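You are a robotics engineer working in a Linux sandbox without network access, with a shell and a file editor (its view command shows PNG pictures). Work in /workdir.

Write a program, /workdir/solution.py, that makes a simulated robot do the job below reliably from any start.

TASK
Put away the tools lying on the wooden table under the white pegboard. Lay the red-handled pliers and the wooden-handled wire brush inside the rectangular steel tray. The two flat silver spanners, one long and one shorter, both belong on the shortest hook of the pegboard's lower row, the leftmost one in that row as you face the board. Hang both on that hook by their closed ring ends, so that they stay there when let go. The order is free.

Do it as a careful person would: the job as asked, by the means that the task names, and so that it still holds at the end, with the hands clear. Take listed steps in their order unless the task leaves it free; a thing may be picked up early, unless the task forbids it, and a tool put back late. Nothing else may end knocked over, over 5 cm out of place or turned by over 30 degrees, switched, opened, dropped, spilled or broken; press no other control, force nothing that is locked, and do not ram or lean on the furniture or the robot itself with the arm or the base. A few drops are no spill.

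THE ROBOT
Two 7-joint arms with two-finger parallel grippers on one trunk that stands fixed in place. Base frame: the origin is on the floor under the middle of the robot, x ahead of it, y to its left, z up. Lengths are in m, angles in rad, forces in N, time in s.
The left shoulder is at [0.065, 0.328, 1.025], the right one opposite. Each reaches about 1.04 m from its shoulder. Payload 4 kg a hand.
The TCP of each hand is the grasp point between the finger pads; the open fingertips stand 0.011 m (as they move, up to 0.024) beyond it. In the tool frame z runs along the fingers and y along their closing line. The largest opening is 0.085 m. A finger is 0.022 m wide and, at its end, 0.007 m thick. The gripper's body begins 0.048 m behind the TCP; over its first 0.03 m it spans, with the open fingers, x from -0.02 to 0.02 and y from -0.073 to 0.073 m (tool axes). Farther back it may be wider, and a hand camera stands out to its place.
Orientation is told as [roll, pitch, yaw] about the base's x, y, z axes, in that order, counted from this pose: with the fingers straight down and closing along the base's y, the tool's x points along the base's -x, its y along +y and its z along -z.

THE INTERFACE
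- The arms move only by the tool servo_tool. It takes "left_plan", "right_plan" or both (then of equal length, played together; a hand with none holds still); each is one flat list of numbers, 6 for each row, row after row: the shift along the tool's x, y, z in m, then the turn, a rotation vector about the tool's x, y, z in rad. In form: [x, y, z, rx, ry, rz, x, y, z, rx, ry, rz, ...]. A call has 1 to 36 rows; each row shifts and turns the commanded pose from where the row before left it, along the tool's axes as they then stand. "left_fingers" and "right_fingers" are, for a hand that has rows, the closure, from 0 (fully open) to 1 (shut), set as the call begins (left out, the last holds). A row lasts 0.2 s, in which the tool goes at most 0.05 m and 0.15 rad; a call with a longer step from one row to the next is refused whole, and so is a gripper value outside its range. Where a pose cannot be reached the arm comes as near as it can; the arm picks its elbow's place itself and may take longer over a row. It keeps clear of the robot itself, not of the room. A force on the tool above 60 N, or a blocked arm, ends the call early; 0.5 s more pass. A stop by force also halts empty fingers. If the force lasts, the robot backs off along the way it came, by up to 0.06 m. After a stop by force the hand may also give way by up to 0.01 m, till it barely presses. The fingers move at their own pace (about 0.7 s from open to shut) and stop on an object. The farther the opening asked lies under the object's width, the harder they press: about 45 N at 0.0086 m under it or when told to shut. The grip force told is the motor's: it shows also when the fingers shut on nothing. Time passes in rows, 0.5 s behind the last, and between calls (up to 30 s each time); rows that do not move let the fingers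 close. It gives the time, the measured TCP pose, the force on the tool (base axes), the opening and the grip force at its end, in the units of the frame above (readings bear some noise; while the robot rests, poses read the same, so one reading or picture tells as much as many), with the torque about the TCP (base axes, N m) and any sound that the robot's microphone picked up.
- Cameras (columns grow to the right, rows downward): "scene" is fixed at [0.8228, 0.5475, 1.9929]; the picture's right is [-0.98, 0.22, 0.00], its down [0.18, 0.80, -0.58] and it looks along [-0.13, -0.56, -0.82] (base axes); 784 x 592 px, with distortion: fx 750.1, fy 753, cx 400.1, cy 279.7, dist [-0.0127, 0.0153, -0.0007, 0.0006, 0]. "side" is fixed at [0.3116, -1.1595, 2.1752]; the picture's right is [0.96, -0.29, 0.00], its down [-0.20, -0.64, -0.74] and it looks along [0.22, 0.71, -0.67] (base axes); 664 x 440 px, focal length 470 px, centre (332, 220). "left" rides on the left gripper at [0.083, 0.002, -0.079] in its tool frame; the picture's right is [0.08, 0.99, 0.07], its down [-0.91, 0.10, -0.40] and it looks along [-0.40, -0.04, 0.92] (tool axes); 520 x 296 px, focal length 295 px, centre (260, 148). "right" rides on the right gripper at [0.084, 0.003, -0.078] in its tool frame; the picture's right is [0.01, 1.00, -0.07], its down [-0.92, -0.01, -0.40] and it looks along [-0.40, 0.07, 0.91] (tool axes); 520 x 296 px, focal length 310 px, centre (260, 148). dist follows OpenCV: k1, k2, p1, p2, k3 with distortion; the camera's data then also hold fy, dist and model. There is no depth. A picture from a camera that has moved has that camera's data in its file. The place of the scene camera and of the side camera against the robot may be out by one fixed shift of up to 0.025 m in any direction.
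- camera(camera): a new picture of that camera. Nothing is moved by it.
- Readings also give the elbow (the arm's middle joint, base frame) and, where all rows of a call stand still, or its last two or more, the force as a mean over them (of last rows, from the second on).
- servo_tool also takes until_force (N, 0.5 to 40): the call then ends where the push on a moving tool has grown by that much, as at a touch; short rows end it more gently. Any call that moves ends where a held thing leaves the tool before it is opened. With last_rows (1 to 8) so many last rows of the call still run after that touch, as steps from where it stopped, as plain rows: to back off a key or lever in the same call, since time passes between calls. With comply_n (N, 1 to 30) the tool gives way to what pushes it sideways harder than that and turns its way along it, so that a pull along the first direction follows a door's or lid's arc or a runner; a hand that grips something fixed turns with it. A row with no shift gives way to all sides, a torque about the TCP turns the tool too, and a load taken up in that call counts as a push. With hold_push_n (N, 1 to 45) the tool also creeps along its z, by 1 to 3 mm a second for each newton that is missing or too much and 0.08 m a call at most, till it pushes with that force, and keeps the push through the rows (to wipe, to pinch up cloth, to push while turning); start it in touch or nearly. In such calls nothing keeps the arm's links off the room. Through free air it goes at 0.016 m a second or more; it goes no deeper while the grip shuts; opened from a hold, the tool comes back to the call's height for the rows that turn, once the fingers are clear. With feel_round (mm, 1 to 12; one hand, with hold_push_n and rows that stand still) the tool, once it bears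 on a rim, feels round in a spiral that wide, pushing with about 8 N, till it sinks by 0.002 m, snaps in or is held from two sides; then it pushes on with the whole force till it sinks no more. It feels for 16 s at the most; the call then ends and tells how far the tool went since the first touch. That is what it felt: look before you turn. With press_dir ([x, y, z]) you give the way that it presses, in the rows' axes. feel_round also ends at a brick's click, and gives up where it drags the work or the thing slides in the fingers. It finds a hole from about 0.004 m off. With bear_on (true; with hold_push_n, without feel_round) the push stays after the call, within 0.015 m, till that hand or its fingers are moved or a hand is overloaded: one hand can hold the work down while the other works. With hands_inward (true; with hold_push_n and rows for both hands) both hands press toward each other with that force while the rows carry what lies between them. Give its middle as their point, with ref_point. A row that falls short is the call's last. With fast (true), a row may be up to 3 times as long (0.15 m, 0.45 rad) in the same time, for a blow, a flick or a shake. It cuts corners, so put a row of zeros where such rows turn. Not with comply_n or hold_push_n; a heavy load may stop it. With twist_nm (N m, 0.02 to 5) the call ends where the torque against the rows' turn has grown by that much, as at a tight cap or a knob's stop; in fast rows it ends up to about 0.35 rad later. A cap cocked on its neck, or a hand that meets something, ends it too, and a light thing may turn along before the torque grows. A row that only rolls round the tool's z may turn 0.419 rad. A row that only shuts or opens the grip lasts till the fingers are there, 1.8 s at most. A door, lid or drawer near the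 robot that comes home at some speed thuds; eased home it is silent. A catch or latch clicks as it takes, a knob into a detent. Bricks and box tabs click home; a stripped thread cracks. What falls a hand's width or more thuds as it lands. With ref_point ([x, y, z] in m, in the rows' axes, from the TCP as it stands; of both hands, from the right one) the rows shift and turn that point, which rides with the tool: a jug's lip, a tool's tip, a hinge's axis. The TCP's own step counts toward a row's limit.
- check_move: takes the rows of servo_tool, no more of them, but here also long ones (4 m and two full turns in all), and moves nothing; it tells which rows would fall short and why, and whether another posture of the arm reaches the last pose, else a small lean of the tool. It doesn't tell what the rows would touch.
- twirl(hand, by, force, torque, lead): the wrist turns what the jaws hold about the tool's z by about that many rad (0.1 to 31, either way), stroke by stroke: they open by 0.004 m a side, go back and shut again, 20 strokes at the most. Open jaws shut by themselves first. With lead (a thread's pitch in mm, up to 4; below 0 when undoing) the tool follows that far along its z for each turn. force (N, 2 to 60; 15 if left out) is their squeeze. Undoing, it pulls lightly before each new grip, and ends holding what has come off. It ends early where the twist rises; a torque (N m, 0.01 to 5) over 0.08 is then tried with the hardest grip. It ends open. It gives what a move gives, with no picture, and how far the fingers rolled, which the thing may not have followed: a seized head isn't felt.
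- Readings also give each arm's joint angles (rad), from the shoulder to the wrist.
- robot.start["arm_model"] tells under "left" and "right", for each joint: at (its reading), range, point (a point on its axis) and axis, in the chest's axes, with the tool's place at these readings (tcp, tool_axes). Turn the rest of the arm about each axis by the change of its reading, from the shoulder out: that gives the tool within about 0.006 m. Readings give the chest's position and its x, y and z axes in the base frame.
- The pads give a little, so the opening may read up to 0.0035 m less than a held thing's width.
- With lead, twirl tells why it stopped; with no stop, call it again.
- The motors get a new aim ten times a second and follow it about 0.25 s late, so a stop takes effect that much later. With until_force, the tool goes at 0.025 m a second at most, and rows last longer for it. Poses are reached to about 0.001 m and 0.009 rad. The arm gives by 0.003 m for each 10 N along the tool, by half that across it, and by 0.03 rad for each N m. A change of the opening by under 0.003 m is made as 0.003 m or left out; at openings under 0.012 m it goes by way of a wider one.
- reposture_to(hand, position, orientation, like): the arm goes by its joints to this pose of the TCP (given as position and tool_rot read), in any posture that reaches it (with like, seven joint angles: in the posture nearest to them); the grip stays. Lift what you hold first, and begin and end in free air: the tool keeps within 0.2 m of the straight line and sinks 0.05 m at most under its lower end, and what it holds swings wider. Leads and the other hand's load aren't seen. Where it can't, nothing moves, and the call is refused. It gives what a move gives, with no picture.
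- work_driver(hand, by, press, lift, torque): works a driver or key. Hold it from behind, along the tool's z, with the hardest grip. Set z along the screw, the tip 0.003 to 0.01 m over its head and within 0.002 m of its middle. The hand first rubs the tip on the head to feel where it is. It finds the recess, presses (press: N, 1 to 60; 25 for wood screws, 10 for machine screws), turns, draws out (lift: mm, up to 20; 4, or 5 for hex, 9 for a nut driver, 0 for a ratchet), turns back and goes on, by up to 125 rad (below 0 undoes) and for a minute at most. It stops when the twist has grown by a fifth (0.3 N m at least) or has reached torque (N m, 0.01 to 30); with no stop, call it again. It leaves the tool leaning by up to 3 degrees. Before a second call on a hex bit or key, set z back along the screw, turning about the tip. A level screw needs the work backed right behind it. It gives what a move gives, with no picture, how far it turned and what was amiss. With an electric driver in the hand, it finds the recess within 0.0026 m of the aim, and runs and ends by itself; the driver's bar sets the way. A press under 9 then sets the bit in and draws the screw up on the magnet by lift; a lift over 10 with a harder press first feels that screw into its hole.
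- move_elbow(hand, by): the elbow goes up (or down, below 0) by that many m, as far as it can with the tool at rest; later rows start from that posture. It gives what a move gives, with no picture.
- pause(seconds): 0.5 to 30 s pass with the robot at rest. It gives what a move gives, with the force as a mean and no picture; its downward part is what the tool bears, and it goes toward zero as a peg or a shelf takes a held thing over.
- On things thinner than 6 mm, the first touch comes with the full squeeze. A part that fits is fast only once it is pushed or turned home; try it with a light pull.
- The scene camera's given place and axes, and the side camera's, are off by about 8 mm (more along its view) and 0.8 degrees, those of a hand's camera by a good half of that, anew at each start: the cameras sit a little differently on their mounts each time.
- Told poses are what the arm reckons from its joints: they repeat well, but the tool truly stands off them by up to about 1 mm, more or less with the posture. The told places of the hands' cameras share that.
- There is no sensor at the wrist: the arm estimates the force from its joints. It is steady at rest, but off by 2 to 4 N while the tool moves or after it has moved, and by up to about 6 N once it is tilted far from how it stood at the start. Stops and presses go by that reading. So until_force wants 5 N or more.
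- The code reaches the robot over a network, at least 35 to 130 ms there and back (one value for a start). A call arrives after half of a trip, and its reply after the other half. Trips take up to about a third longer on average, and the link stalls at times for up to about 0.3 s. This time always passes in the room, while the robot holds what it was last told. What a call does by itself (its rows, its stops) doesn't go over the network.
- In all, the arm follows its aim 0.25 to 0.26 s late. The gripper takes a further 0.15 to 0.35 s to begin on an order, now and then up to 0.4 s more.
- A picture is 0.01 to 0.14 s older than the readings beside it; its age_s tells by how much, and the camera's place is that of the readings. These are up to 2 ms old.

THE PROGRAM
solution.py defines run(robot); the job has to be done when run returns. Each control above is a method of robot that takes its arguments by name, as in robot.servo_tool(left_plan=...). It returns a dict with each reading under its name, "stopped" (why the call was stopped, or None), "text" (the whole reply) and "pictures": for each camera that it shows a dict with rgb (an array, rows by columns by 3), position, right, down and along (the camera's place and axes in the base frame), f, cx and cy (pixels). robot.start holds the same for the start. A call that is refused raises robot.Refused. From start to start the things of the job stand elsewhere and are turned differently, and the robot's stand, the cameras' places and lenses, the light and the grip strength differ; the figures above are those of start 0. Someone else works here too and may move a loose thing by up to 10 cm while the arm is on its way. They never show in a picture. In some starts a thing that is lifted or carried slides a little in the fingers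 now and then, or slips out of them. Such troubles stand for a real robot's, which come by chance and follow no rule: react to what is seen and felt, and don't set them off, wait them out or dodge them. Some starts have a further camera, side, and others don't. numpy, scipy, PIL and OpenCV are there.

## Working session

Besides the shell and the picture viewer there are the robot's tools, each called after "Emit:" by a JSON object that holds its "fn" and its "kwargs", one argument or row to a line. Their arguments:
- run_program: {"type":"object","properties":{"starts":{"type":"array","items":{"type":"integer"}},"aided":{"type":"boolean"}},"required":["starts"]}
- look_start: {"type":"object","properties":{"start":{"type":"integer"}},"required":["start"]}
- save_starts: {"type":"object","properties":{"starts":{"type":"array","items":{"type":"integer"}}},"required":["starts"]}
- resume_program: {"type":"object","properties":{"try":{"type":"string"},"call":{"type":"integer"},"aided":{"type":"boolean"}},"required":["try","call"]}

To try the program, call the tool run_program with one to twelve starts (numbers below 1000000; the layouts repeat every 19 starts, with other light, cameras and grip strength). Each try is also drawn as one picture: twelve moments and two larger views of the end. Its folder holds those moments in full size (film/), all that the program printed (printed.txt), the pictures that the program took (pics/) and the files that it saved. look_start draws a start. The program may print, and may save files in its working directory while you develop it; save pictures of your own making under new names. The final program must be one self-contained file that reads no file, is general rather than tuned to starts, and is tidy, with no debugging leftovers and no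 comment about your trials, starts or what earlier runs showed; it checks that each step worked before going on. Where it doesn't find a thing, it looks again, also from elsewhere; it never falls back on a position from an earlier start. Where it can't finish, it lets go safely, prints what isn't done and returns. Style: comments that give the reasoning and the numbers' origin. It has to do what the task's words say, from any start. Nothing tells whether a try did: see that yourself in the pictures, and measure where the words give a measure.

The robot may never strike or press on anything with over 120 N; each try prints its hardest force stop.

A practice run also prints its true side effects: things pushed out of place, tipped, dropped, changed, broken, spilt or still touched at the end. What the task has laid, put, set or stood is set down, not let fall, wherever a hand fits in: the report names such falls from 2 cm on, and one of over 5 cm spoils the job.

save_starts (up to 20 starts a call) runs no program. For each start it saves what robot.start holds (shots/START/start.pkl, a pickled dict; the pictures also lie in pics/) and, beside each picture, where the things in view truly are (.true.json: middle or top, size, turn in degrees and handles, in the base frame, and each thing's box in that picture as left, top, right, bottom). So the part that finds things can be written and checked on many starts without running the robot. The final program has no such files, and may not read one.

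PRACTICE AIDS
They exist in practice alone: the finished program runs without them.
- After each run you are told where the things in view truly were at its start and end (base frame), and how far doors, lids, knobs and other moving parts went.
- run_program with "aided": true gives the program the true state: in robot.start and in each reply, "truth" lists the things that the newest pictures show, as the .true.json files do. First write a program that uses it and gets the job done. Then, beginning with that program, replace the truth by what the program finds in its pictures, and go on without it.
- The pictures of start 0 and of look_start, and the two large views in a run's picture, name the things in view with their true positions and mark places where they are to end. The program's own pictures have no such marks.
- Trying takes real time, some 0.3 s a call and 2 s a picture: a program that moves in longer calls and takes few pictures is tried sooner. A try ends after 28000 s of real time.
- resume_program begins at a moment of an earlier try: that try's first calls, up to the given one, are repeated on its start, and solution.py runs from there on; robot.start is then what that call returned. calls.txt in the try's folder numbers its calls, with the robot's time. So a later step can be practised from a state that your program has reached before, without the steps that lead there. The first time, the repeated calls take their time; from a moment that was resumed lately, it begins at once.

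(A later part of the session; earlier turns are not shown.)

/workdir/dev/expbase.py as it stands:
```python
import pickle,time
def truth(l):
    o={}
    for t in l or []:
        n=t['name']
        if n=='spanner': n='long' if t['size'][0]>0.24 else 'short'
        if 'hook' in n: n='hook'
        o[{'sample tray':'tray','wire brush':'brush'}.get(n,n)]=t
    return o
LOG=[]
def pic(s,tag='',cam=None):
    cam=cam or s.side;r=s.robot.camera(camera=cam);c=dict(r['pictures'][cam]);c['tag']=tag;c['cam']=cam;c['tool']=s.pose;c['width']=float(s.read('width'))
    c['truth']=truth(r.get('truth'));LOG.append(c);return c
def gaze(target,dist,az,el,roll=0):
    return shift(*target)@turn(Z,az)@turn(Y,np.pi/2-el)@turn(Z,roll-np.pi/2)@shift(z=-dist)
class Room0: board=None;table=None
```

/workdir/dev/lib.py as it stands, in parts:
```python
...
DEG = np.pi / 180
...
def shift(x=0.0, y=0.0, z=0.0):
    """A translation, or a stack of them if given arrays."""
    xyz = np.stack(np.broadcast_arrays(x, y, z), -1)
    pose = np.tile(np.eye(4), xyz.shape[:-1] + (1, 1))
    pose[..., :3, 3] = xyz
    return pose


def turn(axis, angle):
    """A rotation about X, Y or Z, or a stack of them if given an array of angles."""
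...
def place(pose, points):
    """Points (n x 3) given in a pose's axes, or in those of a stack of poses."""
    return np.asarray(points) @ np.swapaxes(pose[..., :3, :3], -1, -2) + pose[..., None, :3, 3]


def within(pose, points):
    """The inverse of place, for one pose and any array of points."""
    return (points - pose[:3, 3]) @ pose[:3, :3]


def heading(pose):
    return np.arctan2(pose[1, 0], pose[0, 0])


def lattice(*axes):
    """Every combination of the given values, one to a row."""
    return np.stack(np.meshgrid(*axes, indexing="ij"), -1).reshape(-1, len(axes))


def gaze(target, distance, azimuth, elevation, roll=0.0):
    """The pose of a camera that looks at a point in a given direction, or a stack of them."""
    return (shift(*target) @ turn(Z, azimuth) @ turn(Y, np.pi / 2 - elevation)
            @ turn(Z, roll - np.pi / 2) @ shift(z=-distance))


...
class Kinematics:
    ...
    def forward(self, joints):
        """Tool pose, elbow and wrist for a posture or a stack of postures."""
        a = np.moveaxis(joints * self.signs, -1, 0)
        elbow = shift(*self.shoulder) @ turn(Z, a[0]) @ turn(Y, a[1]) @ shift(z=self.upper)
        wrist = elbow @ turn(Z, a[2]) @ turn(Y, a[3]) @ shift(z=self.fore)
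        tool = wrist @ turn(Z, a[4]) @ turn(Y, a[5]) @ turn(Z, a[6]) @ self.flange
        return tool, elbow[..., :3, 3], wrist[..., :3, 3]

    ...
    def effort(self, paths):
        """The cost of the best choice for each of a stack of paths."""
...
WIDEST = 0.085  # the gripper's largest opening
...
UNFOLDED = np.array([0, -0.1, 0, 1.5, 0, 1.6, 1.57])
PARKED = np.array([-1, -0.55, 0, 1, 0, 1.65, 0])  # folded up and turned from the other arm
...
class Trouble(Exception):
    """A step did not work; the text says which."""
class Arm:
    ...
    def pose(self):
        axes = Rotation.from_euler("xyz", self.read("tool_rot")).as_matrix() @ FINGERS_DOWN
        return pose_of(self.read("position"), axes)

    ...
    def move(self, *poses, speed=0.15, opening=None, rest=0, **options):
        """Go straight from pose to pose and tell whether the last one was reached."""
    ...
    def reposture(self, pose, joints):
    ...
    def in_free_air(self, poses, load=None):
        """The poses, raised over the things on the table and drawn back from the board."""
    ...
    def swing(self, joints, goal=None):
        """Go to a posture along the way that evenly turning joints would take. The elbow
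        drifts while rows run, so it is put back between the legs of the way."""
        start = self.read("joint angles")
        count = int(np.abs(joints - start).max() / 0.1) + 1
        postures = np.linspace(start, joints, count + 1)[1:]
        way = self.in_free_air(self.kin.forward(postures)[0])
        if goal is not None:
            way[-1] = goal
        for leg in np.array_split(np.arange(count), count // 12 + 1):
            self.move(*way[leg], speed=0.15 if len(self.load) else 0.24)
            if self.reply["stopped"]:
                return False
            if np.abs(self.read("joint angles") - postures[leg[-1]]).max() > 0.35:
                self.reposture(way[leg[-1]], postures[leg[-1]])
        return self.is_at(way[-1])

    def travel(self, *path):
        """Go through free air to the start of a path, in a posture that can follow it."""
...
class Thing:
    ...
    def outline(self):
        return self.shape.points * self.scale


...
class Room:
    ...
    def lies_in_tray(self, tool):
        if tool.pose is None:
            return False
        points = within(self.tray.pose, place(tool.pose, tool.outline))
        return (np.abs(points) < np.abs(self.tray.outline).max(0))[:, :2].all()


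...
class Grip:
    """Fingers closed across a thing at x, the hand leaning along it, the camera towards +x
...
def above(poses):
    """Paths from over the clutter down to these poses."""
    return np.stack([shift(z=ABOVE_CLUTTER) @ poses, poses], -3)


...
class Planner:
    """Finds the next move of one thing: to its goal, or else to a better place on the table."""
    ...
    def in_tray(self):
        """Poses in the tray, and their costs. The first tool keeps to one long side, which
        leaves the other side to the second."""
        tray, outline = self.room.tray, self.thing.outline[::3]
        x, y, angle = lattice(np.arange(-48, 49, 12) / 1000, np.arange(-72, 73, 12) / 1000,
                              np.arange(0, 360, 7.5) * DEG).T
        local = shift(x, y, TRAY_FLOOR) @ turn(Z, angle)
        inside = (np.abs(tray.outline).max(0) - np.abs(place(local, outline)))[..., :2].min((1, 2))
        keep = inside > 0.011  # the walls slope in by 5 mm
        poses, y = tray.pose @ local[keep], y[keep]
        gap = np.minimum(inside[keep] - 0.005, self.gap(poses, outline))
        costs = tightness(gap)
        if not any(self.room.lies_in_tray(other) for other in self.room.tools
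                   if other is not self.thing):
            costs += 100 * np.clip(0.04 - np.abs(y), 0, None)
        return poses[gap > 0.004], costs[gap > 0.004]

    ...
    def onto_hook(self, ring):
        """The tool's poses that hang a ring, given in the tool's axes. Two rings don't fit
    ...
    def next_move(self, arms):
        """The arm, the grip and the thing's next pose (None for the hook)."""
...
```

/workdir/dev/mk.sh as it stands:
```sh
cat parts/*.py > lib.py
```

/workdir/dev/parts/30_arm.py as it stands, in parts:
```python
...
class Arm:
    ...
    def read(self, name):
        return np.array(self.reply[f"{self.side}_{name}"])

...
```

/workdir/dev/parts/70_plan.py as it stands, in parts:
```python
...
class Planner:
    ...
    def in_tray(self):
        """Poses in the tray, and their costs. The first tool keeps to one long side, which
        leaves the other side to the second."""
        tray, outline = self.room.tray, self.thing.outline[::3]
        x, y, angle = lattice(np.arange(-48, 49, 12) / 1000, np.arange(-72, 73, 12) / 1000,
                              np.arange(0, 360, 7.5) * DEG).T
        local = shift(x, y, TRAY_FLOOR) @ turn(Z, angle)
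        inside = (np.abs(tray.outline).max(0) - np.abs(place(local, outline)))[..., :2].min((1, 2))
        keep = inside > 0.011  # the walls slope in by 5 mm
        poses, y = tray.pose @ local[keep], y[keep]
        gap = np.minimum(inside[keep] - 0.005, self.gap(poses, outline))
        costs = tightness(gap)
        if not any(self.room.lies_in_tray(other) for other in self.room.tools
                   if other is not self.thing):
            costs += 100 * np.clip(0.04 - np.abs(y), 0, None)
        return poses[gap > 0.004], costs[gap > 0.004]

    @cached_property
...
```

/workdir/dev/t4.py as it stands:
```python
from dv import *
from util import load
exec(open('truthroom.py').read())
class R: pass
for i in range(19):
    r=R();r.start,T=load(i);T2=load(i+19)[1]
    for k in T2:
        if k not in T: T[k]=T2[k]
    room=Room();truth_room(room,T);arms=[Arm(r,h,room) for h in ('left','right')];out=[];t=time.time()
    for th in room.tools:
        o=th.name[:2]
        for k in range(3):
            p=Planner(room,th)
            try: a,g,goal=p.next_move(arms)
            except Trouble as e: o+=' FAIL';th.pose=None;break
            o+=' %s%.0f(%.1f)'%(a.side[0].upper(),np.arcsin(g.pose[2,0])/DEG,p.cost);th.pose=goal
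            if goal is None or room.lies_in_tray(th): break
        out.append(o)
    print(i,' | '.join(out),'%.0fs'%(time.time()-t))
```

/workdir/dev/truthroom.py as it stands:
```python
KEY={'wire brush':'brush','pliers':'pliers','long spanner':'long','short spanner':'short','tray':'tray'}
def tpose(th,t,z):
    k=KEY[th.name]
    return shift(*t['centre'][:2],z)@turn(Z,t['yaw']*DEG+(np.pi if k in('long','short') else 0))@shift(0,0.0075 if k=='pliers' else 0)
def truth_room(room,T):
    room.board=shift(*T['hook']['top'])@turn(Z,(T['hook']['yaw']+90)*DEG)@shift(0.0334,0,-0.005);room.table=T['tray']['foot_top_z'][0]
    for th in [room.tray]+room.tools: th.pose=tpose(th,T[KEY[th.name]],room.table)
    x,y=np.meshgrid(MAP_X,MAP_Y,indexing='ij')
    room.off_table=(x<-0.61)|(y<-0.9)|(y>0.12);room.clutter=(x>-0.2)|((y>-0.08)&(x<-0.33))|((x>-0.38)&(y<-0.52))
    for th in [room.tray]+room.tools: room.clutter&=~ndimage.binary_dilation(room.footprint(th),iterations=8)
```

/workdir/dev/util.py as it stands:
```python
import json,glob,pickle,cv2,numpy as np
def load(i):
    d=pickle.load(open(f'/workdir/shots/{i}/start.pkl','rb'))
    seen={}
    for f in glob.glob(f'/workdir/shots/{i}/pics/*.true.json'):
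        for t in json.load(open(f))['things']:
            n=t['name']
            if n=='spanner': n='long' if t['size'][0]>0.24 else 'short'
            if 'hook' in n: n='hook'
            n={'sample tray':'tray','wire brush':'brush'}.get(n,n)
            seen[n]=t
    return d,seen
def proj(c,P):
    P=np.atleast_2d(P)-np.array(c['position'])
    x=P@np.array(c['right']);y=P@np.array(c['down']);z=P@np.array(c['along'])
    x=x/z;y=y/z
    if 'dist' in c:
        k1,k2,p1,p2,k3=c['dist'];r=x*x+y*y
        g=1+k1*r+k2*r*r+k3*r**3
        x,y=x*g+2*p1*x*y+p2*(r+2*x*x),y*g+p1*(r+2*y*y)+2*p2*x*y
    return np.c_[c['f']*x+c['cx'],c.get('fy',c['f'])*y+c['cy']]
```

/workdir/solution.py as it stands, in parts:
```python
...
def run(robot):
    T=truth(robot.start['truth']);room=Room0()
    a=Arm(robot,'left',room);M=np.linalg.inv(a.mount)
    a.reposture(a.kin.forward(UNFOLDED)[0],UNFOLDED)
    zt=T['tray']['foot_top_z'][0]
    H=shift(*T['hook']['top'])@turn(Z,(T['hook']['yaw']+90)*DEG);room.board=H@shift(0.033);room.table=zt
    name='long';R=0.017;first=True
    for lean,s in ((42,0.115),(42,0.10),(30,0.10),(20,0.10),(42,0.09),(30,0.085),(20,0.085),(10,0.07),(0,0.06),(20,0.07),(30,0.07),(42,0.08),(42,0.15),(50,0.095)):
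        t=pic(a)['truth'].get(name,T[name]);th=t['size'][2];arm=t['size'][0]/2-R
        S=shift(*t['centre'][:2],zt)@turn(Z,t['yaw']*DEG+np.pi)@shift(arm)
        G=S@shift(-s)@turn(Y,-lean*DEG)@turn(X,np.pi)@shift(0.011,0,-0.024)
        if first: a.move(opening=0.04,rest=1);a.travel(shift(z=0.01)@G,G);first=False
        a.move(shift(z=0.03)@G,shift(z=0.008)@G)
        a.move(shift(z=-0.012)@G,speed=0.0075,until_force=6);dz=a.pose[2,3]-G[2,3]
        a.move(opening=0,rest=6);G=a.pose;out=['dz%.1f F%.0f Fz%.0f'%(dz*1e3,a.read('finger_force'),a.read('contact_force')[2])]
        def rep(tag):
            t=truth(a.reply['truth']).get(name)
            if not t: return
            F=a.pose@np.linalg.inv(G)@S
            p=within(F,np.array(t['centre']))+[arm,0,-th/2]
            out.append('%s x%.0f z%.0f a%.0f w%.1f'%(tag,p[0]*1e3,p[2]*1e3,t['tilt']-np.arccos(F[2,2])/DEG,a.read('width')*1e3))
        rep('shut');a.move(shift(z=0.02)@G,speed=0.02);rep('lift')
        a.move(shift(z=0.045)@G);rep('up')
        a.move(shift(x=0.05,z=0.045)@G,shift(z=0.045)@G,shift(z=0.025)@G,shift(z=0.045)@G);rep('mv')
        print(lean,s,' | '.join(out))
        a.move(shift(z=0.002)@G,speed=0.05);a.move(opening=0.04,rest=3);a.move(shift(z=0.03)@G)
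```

```bash
cd /workdir/dev; python - <<'E'
s=open('parts/70_plan.py').read()
s=s.replace('''        return poses[gap > 0.004], costs[gap > 0.004]
''','''        poses, costs = poses[gap > 0.004], costs[gap > 0.004]
        # Setting a tool down on one edge gains 9 cm of reach; from 16 degrees it settles flat.
        half = self.thing.shape.holds[0, 1] / 2
        rise = shift(z=max(0.28 * half, 0.28 * (half + 0.017) - self.thing.shape.fingertips))
        return (np.vstack([poses, *(poses @ rise @ turn(X, side * 16 * DEG) for side in (1, -1))]),
                np.r_[costs, costs + 2.5, costs + 2.5])
''')
open('parts/70_plan.py','w').write(s)
E
sh mk.sh; python t4.py | cut -d'|' -f1,2
```

```text
0 wi R18(1.1) | pl R0(0.7) 
1 wi L-22(13.6) R18(6.4) | pl R33(8.2) 
2 wi L18(6.6) | pl L45(6.2) 
3 wi R45(3.6) | pl R0(1.6) 
4 wi L18(9.3) R18(2.0) | pl R33(3.5) 
5 wi L45(8.4) | pl L18(9.3) R33(1.7) 
6 wi L18(1.5) | pl L18(1.4) 
7 wi R18(1.2) | pl R0(0.6) 
8 wi L33(2.4) | pl L33(3.7) 
9 wi R33(2.2) | pl R0(1.4) 
10 wi L18(10.6) R33(3.4) | pl R45(6.1) 
11 wi R0(1.0) | pl R-22(2.5) 
12 wi L18(8.9) R33(1.7) | pl R33(3.6) 
13 wi R18(1.2) | pl R45(6.1) 
14 wi R0(0.7) | pl R0(0.7) 
15 wi L45(8.2) | pl R33(20.9) 
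16 wi L18(8.4) R-22(1.8) | pl R33(2.5) 
17 wi L33(2.7) | pl R0(0.7) 
18 wi L33(2.8) | pl R0(1.3) 
```

```bash
cd /workdir/dev; sed -i 's/costs += 100 \* np.clip(0.04 - np.abs(y), 0, None)/costs += 250 * np.clip(0.042 - np.abs(y), 0, None)/' parts/70_plan.py; sh mk.sh; python t4.py | cut -d'|' -f1,2 | awk 'NR==2||NR==3||NR==6||NR==11||NR==14||NR==16'
cat > e9.py <<'E'
AHEAD=np.array([0,-0.5,0,2.1,0,-0.35,0.])
class Job:
    def __init__(s,robot):
        s.robot=robot;s.room=Room();s.arms=[Arm(robot,h,s.room) for h in ('left','right')];s.busy=None;s.T=truth(robot.start['truth'])
    def use(s,arm):
        if s.busy not in (None,arm):
            s.busy.move(s.busy.in_free_air(s.busy.aim))
            if not s.busy.swing(PARKED): print('NOPARK',s.busy.read('joint angles'))
        s.busy=arm;return arm
    def pic(s,a,tag):
        time.sleep(0.2);c=pic(a,tag);s.T.update(c['truth']);c['all']=dict(s.T);return c
    def best(s,a,C,pref,tag):
        s.use(a);P=C@np.linalg.inv(a.mount);c=pref+a.kin.effort(np.stack([a.in_free_air(P),P],1))
        if not np.isfinite(c.min()): print('no view',tag);return
        if not a.travel(P[c.argmin()]): print('missed',tag,a.side,a.want.round(1),(a.read('joint angles')-a.want).round(1),a.reply['stopped'])
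        s.pic(a,tag)
    def near(s,p): return min(s.arms,key=lambda a:np.linalg.norm(a.kin.shoulder-p))
    def down(s,p,dist,tag,a=None,az=None):
        u,e=lattice(np.arange(-180,180,30)*DEG,np.array([-85,-75,-65,-55])*DEG).T;az=heading(s.room.board) if az is None else az
        s.best(a or s.near(p),gaze(p,dist,az+u,e)@turn(X,-6*DEG),2*np.sin(u)**2+4*(e+85*DEG)**2,tag)
    def survey(s):
        l,r=s.arms;room=s.room
        for a in (r,l): s.use(a);a.reposture(a.kin.forward(UNFOLDED)[0],UNFOLDED)
        for az in (0.45,-0.15,-0.75): l.swing(AHEAD+[az,0,0,0,0,0,0]);s.pic(l,'ahead')
        s.T.update(pic(l,'fixed','scene')['truth']);LOG.pop()
        T=s.T;H=room.board=shift(*T['hook']['top'])@turn(Z,(T['hook']['yaw']+90)*DEG)@shift(0.0334,0,-0.005);yaw=heading(H)
        hang=s.near(H[:3,3])
        for a in s.arms:
            sh=within(H,a.kin.shoulder);aim=place(H,[[0,-0.13 if a is hang else np.clip(sh[1],-0.55,-0.15),0]])[0]
            d=(aim-a.kin.shoulder)*[1,1,0];az=np.arctan2(d[1],d[0]);az=yaw+0.8*(az-yaw);D=max(0.4,np.linalg.norm(d)-0.8)
            for daz,el,roll in ((-0.25,0.15,-0.8),(-0.2,-0.3,0),(0.25,-0.3,0.8),(0.2,0.15,0)):
                ds=D+np.arange(0,0.4,0.03);s.best(a,gaze(aim,ds,az+daz,el,roll),ds*10,'board')
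            if a is hang:
                for daz,el,roll in ((0.45,-0.15,0),(0,-0.5,0.4),(-0.45,-0.15,0),(0,0.3,-0.3)):
                    ds=0.2+np.arange(0,0.2,0.01);s.best(a,gaze(place(H,[[-0.03,0,0]])[0],ds,yaw+daz,el,roll),ds*30,'hook')
            for x,y in ((-0.35,-0.05),(-0.5,-0.25),(-0.33,-0.4),(-0.5,-0.55),(-0.45,-0.78)):
                p=place(room.ground,[[x,y,0]])[0]
                if s.near(p) is a: s.down(p,0.48,'table')
        LOG[0]['T']=dict(T);truth_room(room,T);print('survey',a.reply['t'])
    def find(s,th):
        t=s.T[KEY[th.name]];old=th.pose;th.pose=tpose(th,t,s.room.table);d=np.linalg.norm((old-th.pose)[:2,3])
        if d>0.008: print('   MOVED',th.name,round(d,3))
        return d<0.008
    def step(s,th):
        room=s.room;k=KEY[th.name];out=[]
        s.down(th.pose[:3,3],0.32,k,az=heading(th.pose)+np.pi/2);s.find(th)
        p=Planner(room,th);a,g,goal=p.next_move(s.arms);s.use(a);G=th.pose@g.pose
        out.append('%s %s %.0f'%(k,a.side[0],np.arcsin(g.pose[2,0])/DEG))
        def rep(tag):
            t=truth(a.reply['truth']).get(k);F=a.pose@held
            if t:
                d=within(F,np.array(t['centre']))-c0;e=t['tilt']-np.arccos(min(1,F[2,2]))/DEG
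                out.append('%s x%.0f z%.0f a%.0f'%(tag,d[0]*1e3,d[2]*1e3,e) if np.abs(d).max()>0.002 or abs(e)>2.2 else tag)
            if a.read('width')<0.005: out.append('LOST@%.0f %s'%(a.reply['t'],(a.reply['stopped'] or '')[-40:]));raise Trouble('lost')
        try:
            if not a.travel(shift(z=0.07)@G,G): raise Trouble('no travel %s %s'%(a.want.round(1),a.read('joint angles').round(1)))
            s.pic(a,k+' hover')
            if not s.find(th): return
            G=th.pose@g.pose;a.move(opening=g.opening,rest=1);a.move(shift(z=0.012)@G,until_force=12)
            if th.shape.fingertips==0: a.move(shift(z=-0.01)@G,speed=0.0075,until_force=6)
            else: a.move(G,until_force=8)
            a.move(opening=0,rest=5);c=s.pic(a,k+' closed');th.pose=tpose(th,s.T[k],room.table);held=np.linalg.inv(a.pose)@th.pose;c0=within(th.pose,np.array(s.T[k]['centre']))
            out.append('w%.1f F%.0f'%(a.read('width')*1e3,a.read('finger_force')));a.load=place(held,th.outline[::10])
            a.move(shift(z=0.02)@a.aim,speed=0.03);a.move(a.in_free_air(a.aim));rep('up')
            if goal is not None:
                E=goal@np.linalg.inv(held);ok=a.travel(shift(z=0.13)@E,E);rep('over')
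                if not ok: raise Trouble('no travel2 %s %s'%(a.want.round(1),a.read('joint angles').round(1)))
                s.pic(a,k+' over');s.find(room.tray);a.move(shift(z=0.05)@E);a.move(shift(z=-0.003)@E,until_force=8);out.append('dz%.0f'%((a.pose-E)[2,3]*1e3))
                a.move(opening=g.opening,rest=3);a.load=a.load[:0];a.move(shift(z=0.06)@a.aim,speed=0.08);th.pose=goal;a.move(a.in_free_air(a.aim),opening=WIDEST)
                if room.lies_in_tray(th):
                    s.down(room.tray.pose[:3,3],0.42,'tray',a,heading(room.tray.pose)+np.pi/2);s.find(th);out.append('tilt%d'%s.T[k]['tilt']);return True
                return
            def measure(tag):
                t=s.pic(a,k+' '+tag)['truth'][k];F=a.pose@held
                F=F@turn(Y,np.arcsin(F[2,0])-t['tilt']*DEG);F[:3,3]=t['centre'];LOG[-1]['held']=held
                return p.onto_hook(np.linalg.inv(a.pose)@F@shift(th.sizes[0]))
            ok=a.travel(*p.onto_hook(held@th.ring));rep('pre')
            if not ok: raise Trouble('no travel3 %s %s'%(a.want.round(1),a.read('joint angles').round(1)))
            a.move(measure('pre')[1],speed=0.04);W=measure('entry');ok=a.move(*W[1:],speed=0.025,until_force=10);rep('on%d'%ok);measure('on')
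            ok=a.move(shift(z=-0.018)@a.aim,speed=0.0075,until_force=6);rep('bear%d dz%.0f'%(not ok,(a.pose-W[-1])[2,3]*1e3))
            a.move(opening=0.036,rest=5);a.load=a.load[:0];a.move(a.aim@shift(z=-0.07),speed=0.05);s.pic(a,k+' back');a.move(opening=WIDEST,rest=1)
            u=np.array([-.4,.4]);s.best(a,gaze(place(room.board,[[-0.03,0,-0.11]])[0],0.38,heading(room.board)+u,-0.1),0*u,'hung')
            out.append(str((within(room.board,np.array(s.T[k]['centre']))*1e3).round()));th.pose=None;return True
        except Trouble as e:
            out.append(str(e));a.load=a.load[:0];a.move(opening=WIDEST,rest=1);s.down(th.pose[:3,3],0.5,'lost');s.T.update(pic(a,'fixed','scene')['truth']);LOG.pop();s.find(th)
            if abs(s.T[k]['centre'][2]-room.table)>0.025: th.pose=None;return True
        finally: print(' | '.join(out))
def run(robot):
    j=Job(robot)
    try:
        j.survey();j.down(j.room.tray.pose[:3,3],0.42,'tray',az=heading(j.room.tray.pose)+np.pi/2)
        for th in j.room.tools:
            for n in range(5):
                if j.step(th): break
    finally: pickle.dump(LOG,open('log.pkl','wb'))
E
cat lib.py expbase.py truthroom.py e9.py | python -c "
import sys,re
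s=sys.stdin.read()
s=re.sub(r'def gaze\(target,dist.*\n.*\n','',s)
open('../solution.py','w').write(s)"
```

```text
1 wi L-22(13.6) R18(6.4) | pl R33(8.2) 
2 wi L18(6.6) | pl L45(6.2) 
5 wi L45(8.5) | pl L18(9.6) R33(2.0) 
10 wi L18(11.5) R33(3.9) | pl R45(4.8) 
13 wi R18(1.2) | pl R45(6.1) 
15 wi L45(8.4) | pl R33(2.1) 
```

Emit:
{"fn": "run_program", "kwargs": {
  "starts": [1,11],
  "aided": true
}}

```text
start 1: the program ran to its end; ended at 672 s after 342 calls; force stops 0; side effects: none; picture: runs/014_start1/film.png
truly, at the start (base frame, m): pliers middle [0.703, -0.184, 0.773], turned 26.0 degrees; sample tray middle [0.928, -0.356, 0.788], turned 78.0 degrees; wire brush middle [0.791, 0.027, 0.785], turned 129.0 degrees; spanner middle [0.563, -0.033, 0.771], turned -60.0 degrees; bottom left pegboard hook top [0.783, 0.508, 1.427], turned -51.0 degrees; spanner middle [0.699, 0.002, 0.77], turned 126.0 degrees; intake form middle [0.429, 0.24, 0.766], its own corners [[0.302, 0.223, 0.766], [0.403, 0.114, 0.766], [0.557, 0.257, 0.766], [0.456, 0.365, 0.766]], 100% lying open
truly, at the end (base frame, m): pliers middle [0.944, -0.416, 0.777], turned 27.0 degrees; sample tray middle [0.919, -0.355, 0.788], turned 76.0 degrees; wire brush middle [0.862, -0.344, 0.789], turned -111.0 degrees; spanner middle [0.783, 0.522, 1.301], turned -127.0 degrees; bottom left pegboard hook top [0.783, 0.508, 1.427], turned -51.0 degrees; spanner middle [0.784, 0.494, 1.326], turned -129.0 degrees; paint brush middle [0.905, 0.379, 1.525], turned -141.0 degrees
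survey 162.3
brush l -22 | w30.1 F28 | up | over | dz0
brush r 18 | w29.7 F26 | up | over x1 z-3 a-0 | dz5 | tilt0
   MOVED tray 0.009
pliers r 33 | w48.6 F26 | up x0 z-1 a3 | over x-0 z-0 a3 | dz-0 | tilt1
long r 0 | w23.1 F26 | up x0 z-94 a1 | LOST@369 e commanded pose is now the measured one | lost
long r 0 | w22.7 F27 | up | over | dz0
long l 50 | w22.4 F27 | up | pre | on1 | bear1 dz-6 | [ -25.   10. -121.]
short l 50 | w17.5 F26 | up x2 z-162 a1 | LOST@535  | lost
   MOVED short spanner 0.031
short l 50 | w17.5 F26 | up | pre x-61 z-236 a-10 | LOST@567 e commanded pose is now the measured one | lost
short l 50 | w17.5 F27 | up | pre x-2 z-2 a3 | on1 x-2 z-1 a3 | bear1 dz-2 x-3 z-2 a3 | [-41. -12. -96.]

start 11: the program ran to its end; ended at 384 s after 199 calls; force stops 0; side effects: none; picture: runs/014_start11/film.png
truly, at the start (base frame, m): pliers middle [0.304, -0.433, 0.773], turned 60.0 degrees; sample tray middle [0.14, -0.837, 0.788], turned -117.0 degrees; wire brush middle [0.512, -0.591, 0.785], turned 51.0 degrees; spanner middle [0.406, -0.45, 0.771], turned 53.0 degrees; bottom left pegboard hook top [0.933, -0.536, 1.427], turned -131.0 degrees; spanner middle [0.44, -0.517, 0.77], turned 46.0 degrees; jaw crusher hopper lid middle [0.505, 0.639, 0.935], turned to -0.0 degrees (shut 0.0, open 100.0); intake form middle [0.606, -0.237, 0.766], its own corners [[0.566, -0.115, 0.766], [0.477, -0.234, 0.765], [0.645, -0.36, 0.765], [0.734, -0.241, 0.765]], 100% lying open
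truly, at the end (base frame, m): pliers middle [0.129, -0.793, 0.777], turned 48.0 degrees; sample tray middle [0.14, -0.837, 0.788], turned -117.0 degrees; wire brush middle [0.181, -0.859, 0.789], turned -132.0 degrees; spanner middle [0.947, -0.535, 1.301], turned 155.0 degrees; bottom left pegboard hook top [0.933, -0.536, 1.427], turned -131.0 degrees; spanner middle [0.918, -0.539, 1.325], turned 155.0 degrees; paint brush middle [0.828, -0.68, 1.525], turned 139.0 degrees
truly, parts that move: jaw crusher hopper lid turns from 0 (shut) to 100 (open) degrees: -0 at the start, -0 to -0 on the way, -0 at the end
no view hook
no view hook
survey 140.2
brush r 0 | w29.5 F25 | up x-1 z-5 a3 | over x1 z-4 a2 | dz7 | tilt0
pliers r -22 | w48.7 F26 | up | over x-1 z-3 a4 | dz5 | tilt1
long r 50 | w22.9 F26 | up x0 z-3 a7 | pre x-3 z-10 a15 | on1 x-4 z-11 a16 | bear1 dz-5 x-4 z-10 a17 | [ -23.   10. -121.]
short r 50 | w17.7 F26 | up | pre x-6 z-5 a3 | on1 x-6 z-5 a3 | bear1 dz-1 x-7 z-5 a4 | [-43. -12. -97.]
```

```bash
cd /workdir/dev; cat > e10.py <<'E'
def run(robot):
    T=truth(robot.start['truth']);room=Room();truth_room(room,T)
    a=min([Arm(robot,h,room) for h in ('left','right')],key=lambda a:np.linalg.norm(a.kin.shoulder-room.board[:3,3]))
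    a.reposture(a.kin.forward(UNFOLDED)[0],UNFOLDED)
    th=room.spanners[1];k='short'
    for n in range(3):
        g=Grip(th,0.012,0.018,45*DEG,0,0);G=th.pose@g.pose;a.move(opening=0.04,rest=1)
        if not a.travel(shift(z=0.01)@G,G): return
        a.move(shift(z=-0.01)@G,speed=0.0075,until_force=6);a.move(opening=0,rest=5);held=np.linalg.inv(a.pose)@tpose(th,pic(a)['truth'][k],room.table);out=[];last=[np.zeros(3)];t0=a.reply['t']
        def rep(tag):
            t=truth(a.reply['truth']).get(k);F=a.pose@held;d=within(F,np.array(t['centre']))-[0,0,.004];e=t['tilt']-np.arccos(min(1,F[2,2]))/DEG
            v=np.r_[d[0]*1e3,d[2]*1e3,e]
            if np.abs(v-last[0]).max()>1.6: out.append('%s@%.0f %s'%(tag,a.reply['t']-t0,v.round()));last[0]=v
            if a.read('width')<0.005: raise Trouble
        try:
            for i in range(4): a.move(shift(z=0.05)@a.aim,speed=0.1);rep('up')
            for i in range(3): a.move(shift(z=0.06)@a.aim@turn(Y,28*DEG));rep('tilt')
            U=a.aim
            for i in range(3):
                a.move(shift(z=0.15)@U);rep('mv');a.move(U);rep('mv')
            for i in range(3): a.move(shift(z=-0.06)@a.aim@turn(Y,-28*DEG));rep('untilt')
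            a.move(shift(z=0.03)@G);rep('down');a.move(G,until_force=8)
        except Trouble: out.append('LOST')
        a.move(opening=0.05,rest=3);a.move(shift(z=0.2)@G);print(' | '.join(out));th.pose=tpose(th,pic(a)['truth'][k],room.table)
E
cat > mke.sh <<'E'
cat parts/*.py > lib.py
cat $(ls parts/*.py | grep -v 90_) expbase.py truthroom.py $1 > ../solution.py
E
python - <<'E'
import re
s=open('expbase.py').read();open('expbase.py','w').write(re.sub(r'def gaze\(target,dist.*\n.*\n','',s))
E
sh mke.sh e10.py
```

```text
(no output)
```

Emit:
{"fn": "run_program", "kwargs": {
  "starts": [1,11],
  "aided": true
}}

```text
start 1: the program ran to its end; ended at 93 s after 55 calls; force stops 0; side effects: none; picture: runs/015_start1/film.png
truly, at the start (base frame, m): pliers middle [0.703, -0.184, 0.773], turned 26.0 degrees; sample tray middle [0.928, -0.356, 0.788], turned 78.0 degrees; wire brush middle [0.791, 0.027, 0.785], turned 129.0 degrees; spanner middle [0.563, -0.033, 0.771], turned -60.0 degrees; bottom left pegboard hook top [0.783, 0.508, 1.427], turned -51.0 degrees; spanner middle [0.699, 0.002, 0.77], turned 126.0 degrees; intake form middle [0.429, 0.24, 0.766], its own corners [[0.302, 0.223, 0.766], [0.403, 0.114, 0.766], [0.557, 0.257, 0.766], [0.456, 0.365, 0.766]], 100% lying open
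truly, at the end (base frame, m): pliers middle [0.7, -0.176, 0.773], turned 18.0 degrees; sample tray middle [0.928, -0.356, 0.788], turned 78.0 degrees; wire brush middle [0.791, 0.027, 0.785], turned 129.0 degrees; spanner middle [0.563, -0.033, 0.771], turned -60.0 degrees; bottom left pegboard hook top [0.783, 0.508, 1.427], turned -51.0 degrees; spanner middle [0.785, -0.13, 0.77], turned 116.0 degrees; rock lump middle [1.041, -0.058, 0.781], turned 172.0 degrees; sample scoop middle [1.015, 0.084, 0.786], turned -175.0 degrees; rock lump middle [1.098, -0.177, 0.784], turned 157.0 degrees; chippings beaker middle [0.848, 0.224, 0.825], turned 88.0 degrees
mv@11 [-5.  0.  2.] | untilt@26 [-4.  0. -2.] | down@27 [-5.  1.  2.]
mv@11 [-466. -271.  -73.] | LOST
up@1 [ -0. -49.   1.] | LOST

start 11: the program ran to its end; ended at 110 s after 70 calls; force stops 0; side effects: none; picture: runs/015_start11/film.png
truly, at the start (base frame, m): pliers middle [0.304, -0.433, 0.773], turned 60.0 degrees; sample tray middle [0.14, -0.837, 0.788], turned -117.0 degrees; wire brush middle [0.512, -0.591, 0.785], turned 51.0 degrees; spanner middle [0.406, -0.45, 0.771], turned 53.0 degrees; bottom left pegboard hook top [0.933, -0.536, 1.427], turned -131.0 degrees; spanner middle [0.44, -0.517, 0.77], turned 46.0 degrees; jaw crusher hopper lid middle [0.505, 0.639, 0.935], turned to -0.0 degrees (shut 0.0, open 100.0); intake form middle [0.606, -0.237, 0.766], its own corners [[0.566, -0.115, 0.766], [0.477, -0.234, 0.765], [0.645, -0.36, 0.765], [0.734, -0.241, 0.765]], 100% lying open
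truly, at the end (base frame, m): pliers middle [0.304, -0.433, 0.773], turned 60.0 degrees; sample tray middle [0.14, -0.837, 0.788], turned -117.0 degrees; wire brush middle [0.512, -0.591, 0.785], turned 51.0 degrees; spanner middle [0.406, -0.45, 0.771], turned 53.0 degrees; bottom left pegboard hook top [0.933, -0.536, 1.427], turned -131.0 degrees; spanner middle [0.438, -0.513, 0.77], turned 47.0 degrees; chippings beaker middle [0.701, -0.669, 0.825], turned 57.0 degrees; rock lump middle [0.39, -0.792, 0.78], turned 85.0 degrees; jaw crusher hopper lid middle [0.505, 0.639, 0.935], turned to -0.0 degrees (shut 0.0, open 100.0); sample scoop middle [0.556, -0.83, 0.786], turned 44.0 degrees; intake form middle [0.606, -0.237, 0.766], its own corners [[0.566, -0.115, 0.766], [0.477, -0.234, 0.765], [0.645, -0.36, 0.765], [0.734, -0.241, 0.765]], 100% lying open; rock lump middle [0.314, -0.885, 0.783], turned 134.0 degrees; sieve with pan middle [0.822, -0.411, 0.819], turned -176.0 degrees
truly, parts that move: jaw crusher hopper lid turns from 0 (shut) to 100 (open) degrees: -0 at the start, -0 to -0 on the way, -0 at the end
up@4 [  -2. -148.    1.] | LOST
mv@13 [-1.  2.  1.] | down@25 [ 0. -0.  5.]
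tilt@9 [-2.  1.  1.] | untilt@23 [-0.  1.  1.]
```

```bash
cd /workdir/dev; python - <<'E'
s=open('e10.py').read()
s=s.replace("th=room.spanners[1];k='short'","th=room.tools[0];k='brush';th.shape.fingertips=0.008").replace("range(3):\n        g=Grip(th,0.012,0.018,45*DEG,0,0)","range(8):\n        g=min([Grip(th,0.025,0.029,l*DEG,f,0) for f in (0,1) for l in (0,25)],key=lambda g:a.kin.effort(above(th.pose@g.pose)[None])[0])").replace("opening=0.04","opening=0.05").replace("a.move(shift(z=-0.01)@G,speed=0.0075,until_force=6)","a.move(G)").replace("[0,0,.004]","[0,0,.02]")
s=s.replace("            for i in range(3): a.move(shift(z=0.06)@a.aim@turn(Y,28*DEG));rep('tilt')\n","").replace("            for i in range(3): a.move(shift(z=-0.06)@a.aim@turn(Y,-28*DEG));rep('untilt')\n","").replace("a.move(shift(z=0.15)@U)","a.move(shift(x=-0.1,z=0.05)@U)")
open('e11.py','w').write(s)
E
sh mke.sh e11.py
```

```text
(no output)
```

Emit:
{"fn": "run_program", "kwargs": {
  "starts": [1,11],
  "aided": true
}}

```text
start 1: the program ran to its end; ended at 160 s after 121 calls; force stops 0; side effects: wire brush was dropped, not set down; wire brush was let fall 8 cm into its place; picture: runs/016_start1/film.png
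truly, at the start (base frame, m): pliers middle [0.703, -0.184, 0.773], turned 26.0 degrees; sample tray middle [0.928, -0.356, 0.788], turned 78.0 degrees; wire brush middle [0.791, 0.027, 0.785], turned 129.0 degrees; spanner middle [0.563, -0.033, 0.771], turned -60.0 degrees; bottom left pegboard hook top [0.783, 0.508, 1.427], turned -51.0 degrees; spanner middle [0.699, 0.002, 0.77], turned 126.0 degrees; intake form middle [0.429, 0.24, 0.766], its own corners [[0.302, 0.223, 0.766], [0.403, 0.114, 0.766], [0.557, 0.257, 0.766], [0.456, 0.365, 0.766]], 100% lying open
truly, at the end (base frame, m): pliers middle [0.703, -0.184, 0.773], turned 26.0 degrees; sample tray middle [0.928, -0.356, 0.788], turned 78.0 degrees; wire brush middle [0.819, -0.008, 0.785], turned 129.0 degrees; spanner middle [0.563, -0.033, 0.771], turned -60.0 degrees; bottom left pegboard hook top [0.783, 0.508, 1.427], turned -51.0 degrees; spanner middle [0.699, 0.002, 0.77], turned 126.0 degrees; chippings beaker middle [0.848, 0.224, 0.825], turned 88.0 degrees; sample scoop middle [1.015, 0.084, 0.786], turned -175.0 degrees; rock lump middle [1.041, -0.058, 0.781], turned 172.0 degrees; rock lump middle [1.098, -0.177, 0.784], turned 157.0 degrees
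up@1 [ -1. -50.  -0.] | up@3 [ -1. -99.  -0.] | LOST

up@2 [  -1. -100.   -0.] | LOST
up@2 [-15. -92.  -0.] | LOST
mv@8 [-3. -6.  3.]
up@3 [  -0. -100.    0.] | LOST
up@5 [ -29. -199.    0.] | LOST
mv@16 [-1. -4.  1.]

start 11: the program ran to its end; ended at 188 s after 140 calls; force stops 0; side effects: wire brush was dropped, not set down; wire brush was let fall 6 cm into its place; picture: runs/016_start11/film.png
truly, at the start (base frame, m): pliers middle [0.304, -0.433, 0.773], turned 60.0 degrees; sample tray middle [0.14, -0.837, 0.788], turned -117.0 degrees; wire brush middle [0.512, -0.591, 0.785], turned 51.0 degrees; spanner middle [0.406, -0.45, 0.771], turned 53.0 degrees; bottom left pegboard hook top [0.933, -0.536, 1.427], turned -131.0 degrees; spanner middle [0.44, -0.517, 0.77], turned 46.0 degrees; jaw crusher hopper lid middle [0.505, 0.639, 0.935], turned to -0.0 degrees (shut 0.0, open 100.0); intake form middle [0.606, -0.237, 0.766], its own corners [[0.566, -0.115, 0.766], [0.477, -0.234, 0.765], [0.645, -0.36, 0.765], [0.734, -0.241, 0.765]], 100% lying open
truly, at the end (base frame, m): pliers middle [0.304, -0.433, 0.773], turned 60.0 degrees; sample tray middle [0.14, -0.837, 0.788], turned -117.0 degrees; wire brush middle [0.499, -0.608, 0.785], turned 52.0 degrees; spanner middle [0.406, -0.45, 0.771], turned 53.0 degrees; bottom left pegboard hook top [0.933, -0.536, 1.427], turned -131.0 degrees; spanner middle [0.44, -0.517, 0.77], turned 46.0 degrees; chippings beaker middle [0.701, -0.669, 0.825], turned 57.0 degrees; rock lump middle [0.39, -0.792, 0.78], turned 85.0 degrees; sample scoop middle [0.556, -0.83, 0.786], turned 44.0 degrees; jaw crusher hopper lid middle [0.505, 0.639, 0.935], turned to -0.0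 degrees (shut 0.0, open 100.0); sieve with pan middle [0.822, -0.411, 0.819], turned -176.0 degrees; rock lump middle [0.314, -0.885, 0.783], turned 134.0 degrees; intake form middle [0.606, -0.237, 0.766], its own corners [[0.566, -0.115, 0.766], [0.477, -0.234, 0.765], [0.645, -0.36, 0.765], [0.734, -0.241, 0.765]], 100% lying open
truly, parts that move: jaw crusher hopper lid turns from 0 (shut) to 100 (open) degrees: -0 at the start, -0 to -0 on the way, -0 at the end
up@3 [ -10. -101.    0.] | LOST
mv@13 [  -4. -200.   -0.] | LOST
mv@10 [-1. -2.  1.]
up@1 [ -2. -50.   0.] | LOST

mv@8 [  -5. -196.    1.] | LOST
mv@10 [-0. -3. -0.] | down@18 [ 0. -6.  1.]
up@1 [-0. -4.  1.] | down@18 [-0. -6.  1.]
```

```bash
cd /workdir/runs/016_start11; ls . film pics | head -60; tail -22 calls.txt | tr '\n' ';'; cat ../../dev/e11.py
```

```text
.:
calls.txt
film
film.png
pics
printed.txt
solution.py

film:
00_0s.png
01_18s.png
02_29s.png
03_47s.png
04_63s.png
05_74s.png
06_90s.png
07_101s.png
08_121s.png
09_144s.png
10_160s.png
11_188s.png

pics:
000_left.json
000_left.png
000_right.json
000_right.png
000_scene.json
000_scene.png
000_side.json
000_side.png
009_right.json
009_right.png
015_right.json
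015_right.png
022_right.json
022_right.png
038_right.json
038_right.png
045_right.json
045_right.png
064_right.json
064_right.png
071_right.json
071_right.png
076_right.json
076_right.png
083_right.json
083_right.png
102_right.json
102_right.png
109_right.json
109_right.png
119_right.json
119_right.png
126_right.json
126_right.png
144_right.json
144_right.png
151_right.json
119 156.2 s camera;120 156.9 s servo_tool;121 158.1 s servo_tool;122 159.8 s servo_tool;123 160.7 s servo_tool;124 162.9 s servo_tool;125 162.9 s camera;126 164.1 s servo_tool;127 165.2 s servo_tool;128 166.4 s servo_tool;129 167.5 s servo_tool;130 169.0 s servo_tool;131 171.1 s servo_tool;132 173.2 s servo_tool;133 175.3 s servo_tool;134 177.4 s servo_tool;135 179.5 s servo_tool;136 181.3 s servo_tool;137 183.4 s servo_tool;138 185.1 s servo_tool;139 187.8 s servo_tool;140 187.9 s camera;def run(robot):
    T=truth(robot.start['truth']);room=Room();truth_room(room,T)
    a=min([Arm(robot,h,room) for h in ('left','right')],key=lambda a:np.linalg.norm(a.kin.shoulder-room.board[:3,3]))
    a.reposture(a.kin.forward(UNFOLDED)[0],UNFOLDED)
    th=room.tools[0];k='brush';th.shape.fingertips=0.008
    for n in range(8):
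        g=min([Grip(th,0.025,0.029,l*DEG,f,0) for f in (0,1) for l in (0,25)],key=lambda g:a.kin.effort(above(th.pose@g.pose)[None])[0]);G=th.pose@g.pose;a.move(opening=0.05,rest=1)
        if not a.travel(shift(z=0.01)@G,G): return
        a.move(G);a.move(opening=0,rest=5);held=np.linalg.inv(a.pose)@tpose(th,pic(a)['truth'][k],room.table);out=[];last=[np.zeros(3)];t0=a.reply['t']
        def rep(tag):
            t=truth(a.reply['truth']).get(k);F=a.pose@held;d=within(F,np.array(t['centre']))-[0,0,.02];e=t['tilt']-np.arccos(min(1,F[2,2]))/DEG
            v=np.r_[d[0]*1e3,d[2]*1e3,e]
            if np.abs(v-last[0]).max()>1.6: out.append('%s@%.0f %s'%(tag,a.reply['t']-t0,v.round()));last[0]=v
            if a.read('width')<0.005: raise Trouble
        try:
            for i in range(4): a.move(shift(z=0.05)@a.aim,speed=0.1);rep('up')
            U=a.aim
            for i in range(3):
                a.move(shift(x=-0.1,z=0.05)@U);rep('mv');a.move(U);rep('mv')
            a.move(shift(z=0.03)@G);rep('down');a.move(G,until_force=8)
        except Trouble: out.append('LOST')
        a.move(opening=0.05,rest=3);a.move(shift(z=0.2)@G);print(' | '.join(out));th.pose=tpose(th,pic(a)['truth'][k],room.table)
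```

View /workdir/runs/016_start11/film.png

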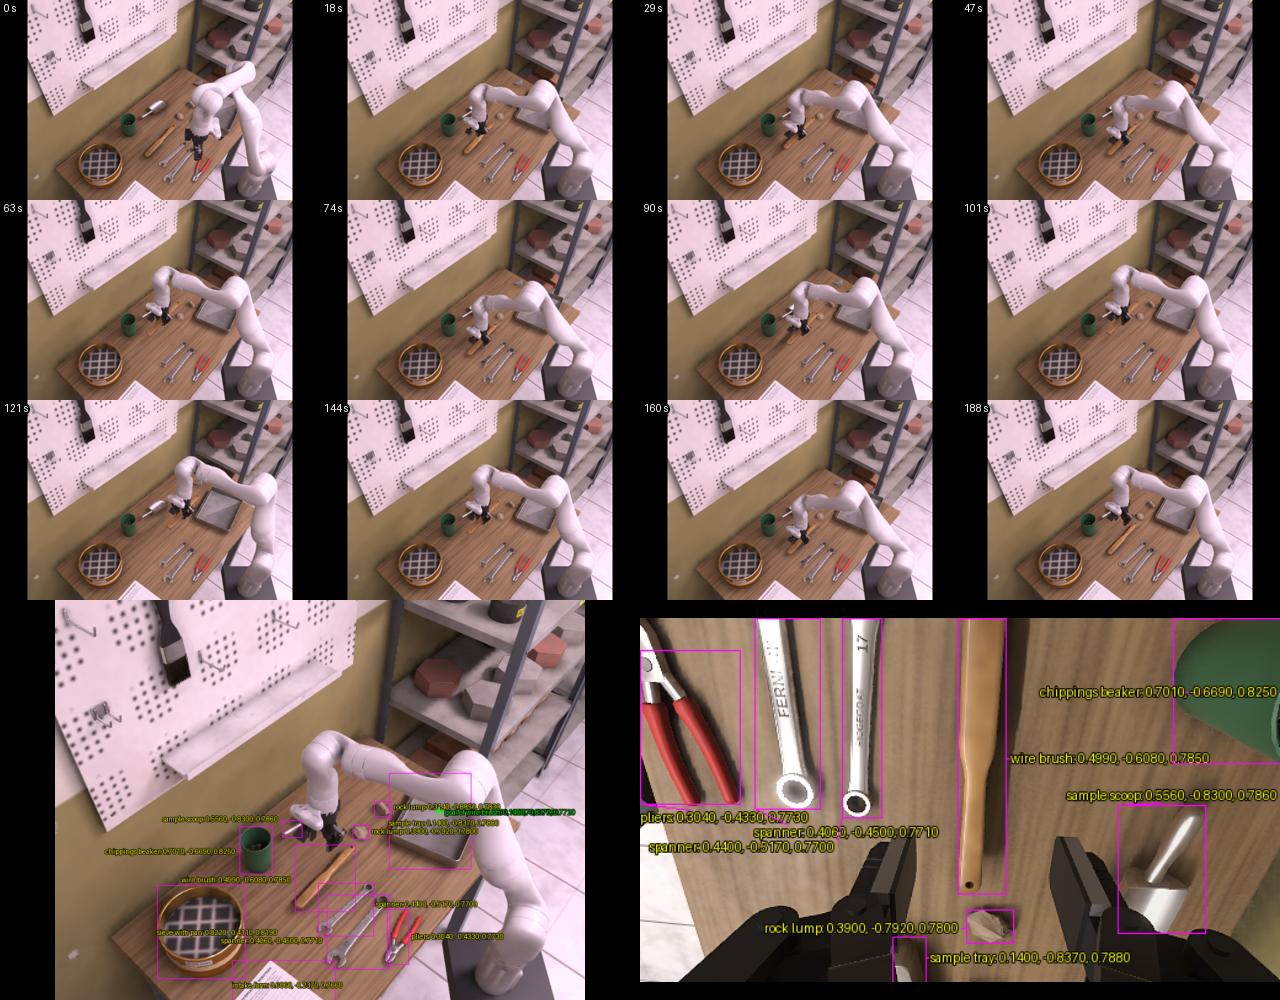

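```bash
cd /workdir/dev; python - <<'E'
s=open('e11.py').read()
s+='''    for n in range(5):
        G=th.pose@g.pose;a.travel(shift(z=0.01)@G,G);a.move(G);a.move(opening=0,rest=5)
        a.move(shift(z=0.015)@G,speed=0.03);E=th.pose@shift(0.1*np.sign(th.pose[:3,0]@room.board[:3,1]))@g.pose
        a.move(shift(z=0.015)@E);w=a.read('width');a.move(E,until_force=8);a.move(opening=0.05,rest=3);a.move(shift(z=0.2)@E);print('final',w)
        if w>0.01: break
        th.pose=tpose(th,pic(a)['truth'][k],room.table)
'''
s=s.replace("out.append('%s@%.0f %s'%(tag,a.reply['t']-t0,v.round()))","out.append('%s@%.0f %s %s %s w%.0f'%(tag,a.reply['t']-t0,v.round(),(a.reply['stopped'] or '')[:16],a.reply.get('heard') or '',a.read('width')*1e3))")
open('e12.py','w').write(s)
E
sh mke.sh e12.py
```

```text
(no output)
```

Emit:
{"fn": "run_program", "kwargs": {
  "starts": [11,27],
  "aided": true
}}

```text
start 11: the program ran to its end; ended at 68 s after 46 calls; force stops 0; side effects: wire brush is still touched; picture: runs/017_start11/film.png
truly, at the start (base frame, m): pliers middle [0.304, -0.433, 0.773], turned 60.0 degrees; sample tray middle [0.14, -0.837, 0.788], turned -117.0 degrees; wire brush middle [0.512, -0.591, 0.785], turned 51.0 degrees; spanner middle [0.406, -0.45, 0.771], turned 53.0 degrees; bottom left pegboard hook top [0.933, -0.536, 1.427], turned -131.0 degrees; spanner middle [0.44, -0.517, 0.77], turned 46.0 degrees; jaw crusher hopper lid middle [0.505, 0.639, 0.935], turned to -0.0 degrees (shut 0.0, open 100.0); intake form middle [0.606, -0.237, 0.766], its own corners [[0.566, -0.115, 0.766], [0.477, -0.234, 0.765], [0.645, -0.36, 0.765], [0.734, -0.241, 0.765]], 100% lying open
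truly, at the end (base frame, m): pliers middle [0.304, -0.433, 0.773], turned 60.0 degrees; sample tray middle [0.14, -0.837, 0.788], turned -117.0 degrees; wire brush middle [0.505, -0.621, 0.785], turned 52.0 degrees; spanner middle [0.406, -0.45, 0.771], turned 53.0 degrees; bottom left pegboard hook top [0.933, -0.536, 1.427], turned -131.0 degrees; spanner middle [0.44, -0.517, 0.77], turned 46.0 degrees; chippings beaker middle [0.701, -0.669, 0.825], turned 57.0 degrees; rock lump middle [0.39, -0.792, 0.78], turned 85.0 degrees; sample scoop middle [0.556, -0.83, 0.786], turned 44.0 degrees; sieve with pan middle [0.822, -0.411, 0.819], turned -176.0 degrees; intake form middle [0.606, -0.237, 0.766], its own corners [[0.566, -0.115, 0.766], [0.477, -0.234, 0.765], [0.645, -0.36, 0.765], [0.734, -0.241, 0.765]], 100% lying open; rock lump middle [0.314, -0.885, 0.783], turned 134.0 degrees; jaw crusher hopper lid middle [0.505, 0.639, 0.935], turned to -0.0 degrees (shut 0.0, open 100.0)
truly, parts that move: jaw crusher hopper lid turns from 0 (shut) to 100 (open) degrees: -0 at the start, -0 to -0 on the way, -0 at the end

start 27: the program ran to its end; ended at 263 s after 178 calls; force stops 0; side effects: none; picture: runs/017_start27/film.png
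truly, at the start (base frame, m): pliers middle [0.557, 0.242, 0.768], turned 137.0 degrees; sample tray middle [0.858, 0.071, 0.783], turned -52.0 degrees; wire brush middle [0.594, 0.53, 0.781], turned -30.0 degrees; spanner middle [0.51, 0.393, 0.766], turned 125.0 degrees; bottom left pegboard hook top [0.626, 0.919, 1.423], turned -45.0 degrees; spanner middle [0.577, 0.412, 0.765], turned 121.0 degrees
truly, at the end (base frame, m): pliers middle [0.557, 0.242, 0.768], turned 137.0 degrees; sample tray middle [0.858, 0.071, 0.783], turned -52.0 degrees; wire brush middle [0.507, 0.577, 0.781], turned -30.0 degrees; spanner middle [0.51, 0.393, 0.766], turned 125.0 degrees; bottom left pegboard hook top [0.626, 0.919, 1.423], turned -45.0 degrees; spanner middle [0.577, 0.412, 0.765], turned 121.0 degrees; chippings beaker middle [0.7, 0.606, 0.821], turned 126.0 degrees; intake form middle [0.305, 0.612, 0.761], its own corners [[0.18, 0.581, 0.761], [0.292, 0.484, 0.761], [0.429, 0.643, 0.761], [0.317, 0.74, 0.761]], 100% lying open; sieve with pan middle [0.557, 0.867, 0.82], turned -12.0 degrees; sample scoop middle [0.877, 0.589, 0.782], turned 131.0 degrees








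final 0.0295
```

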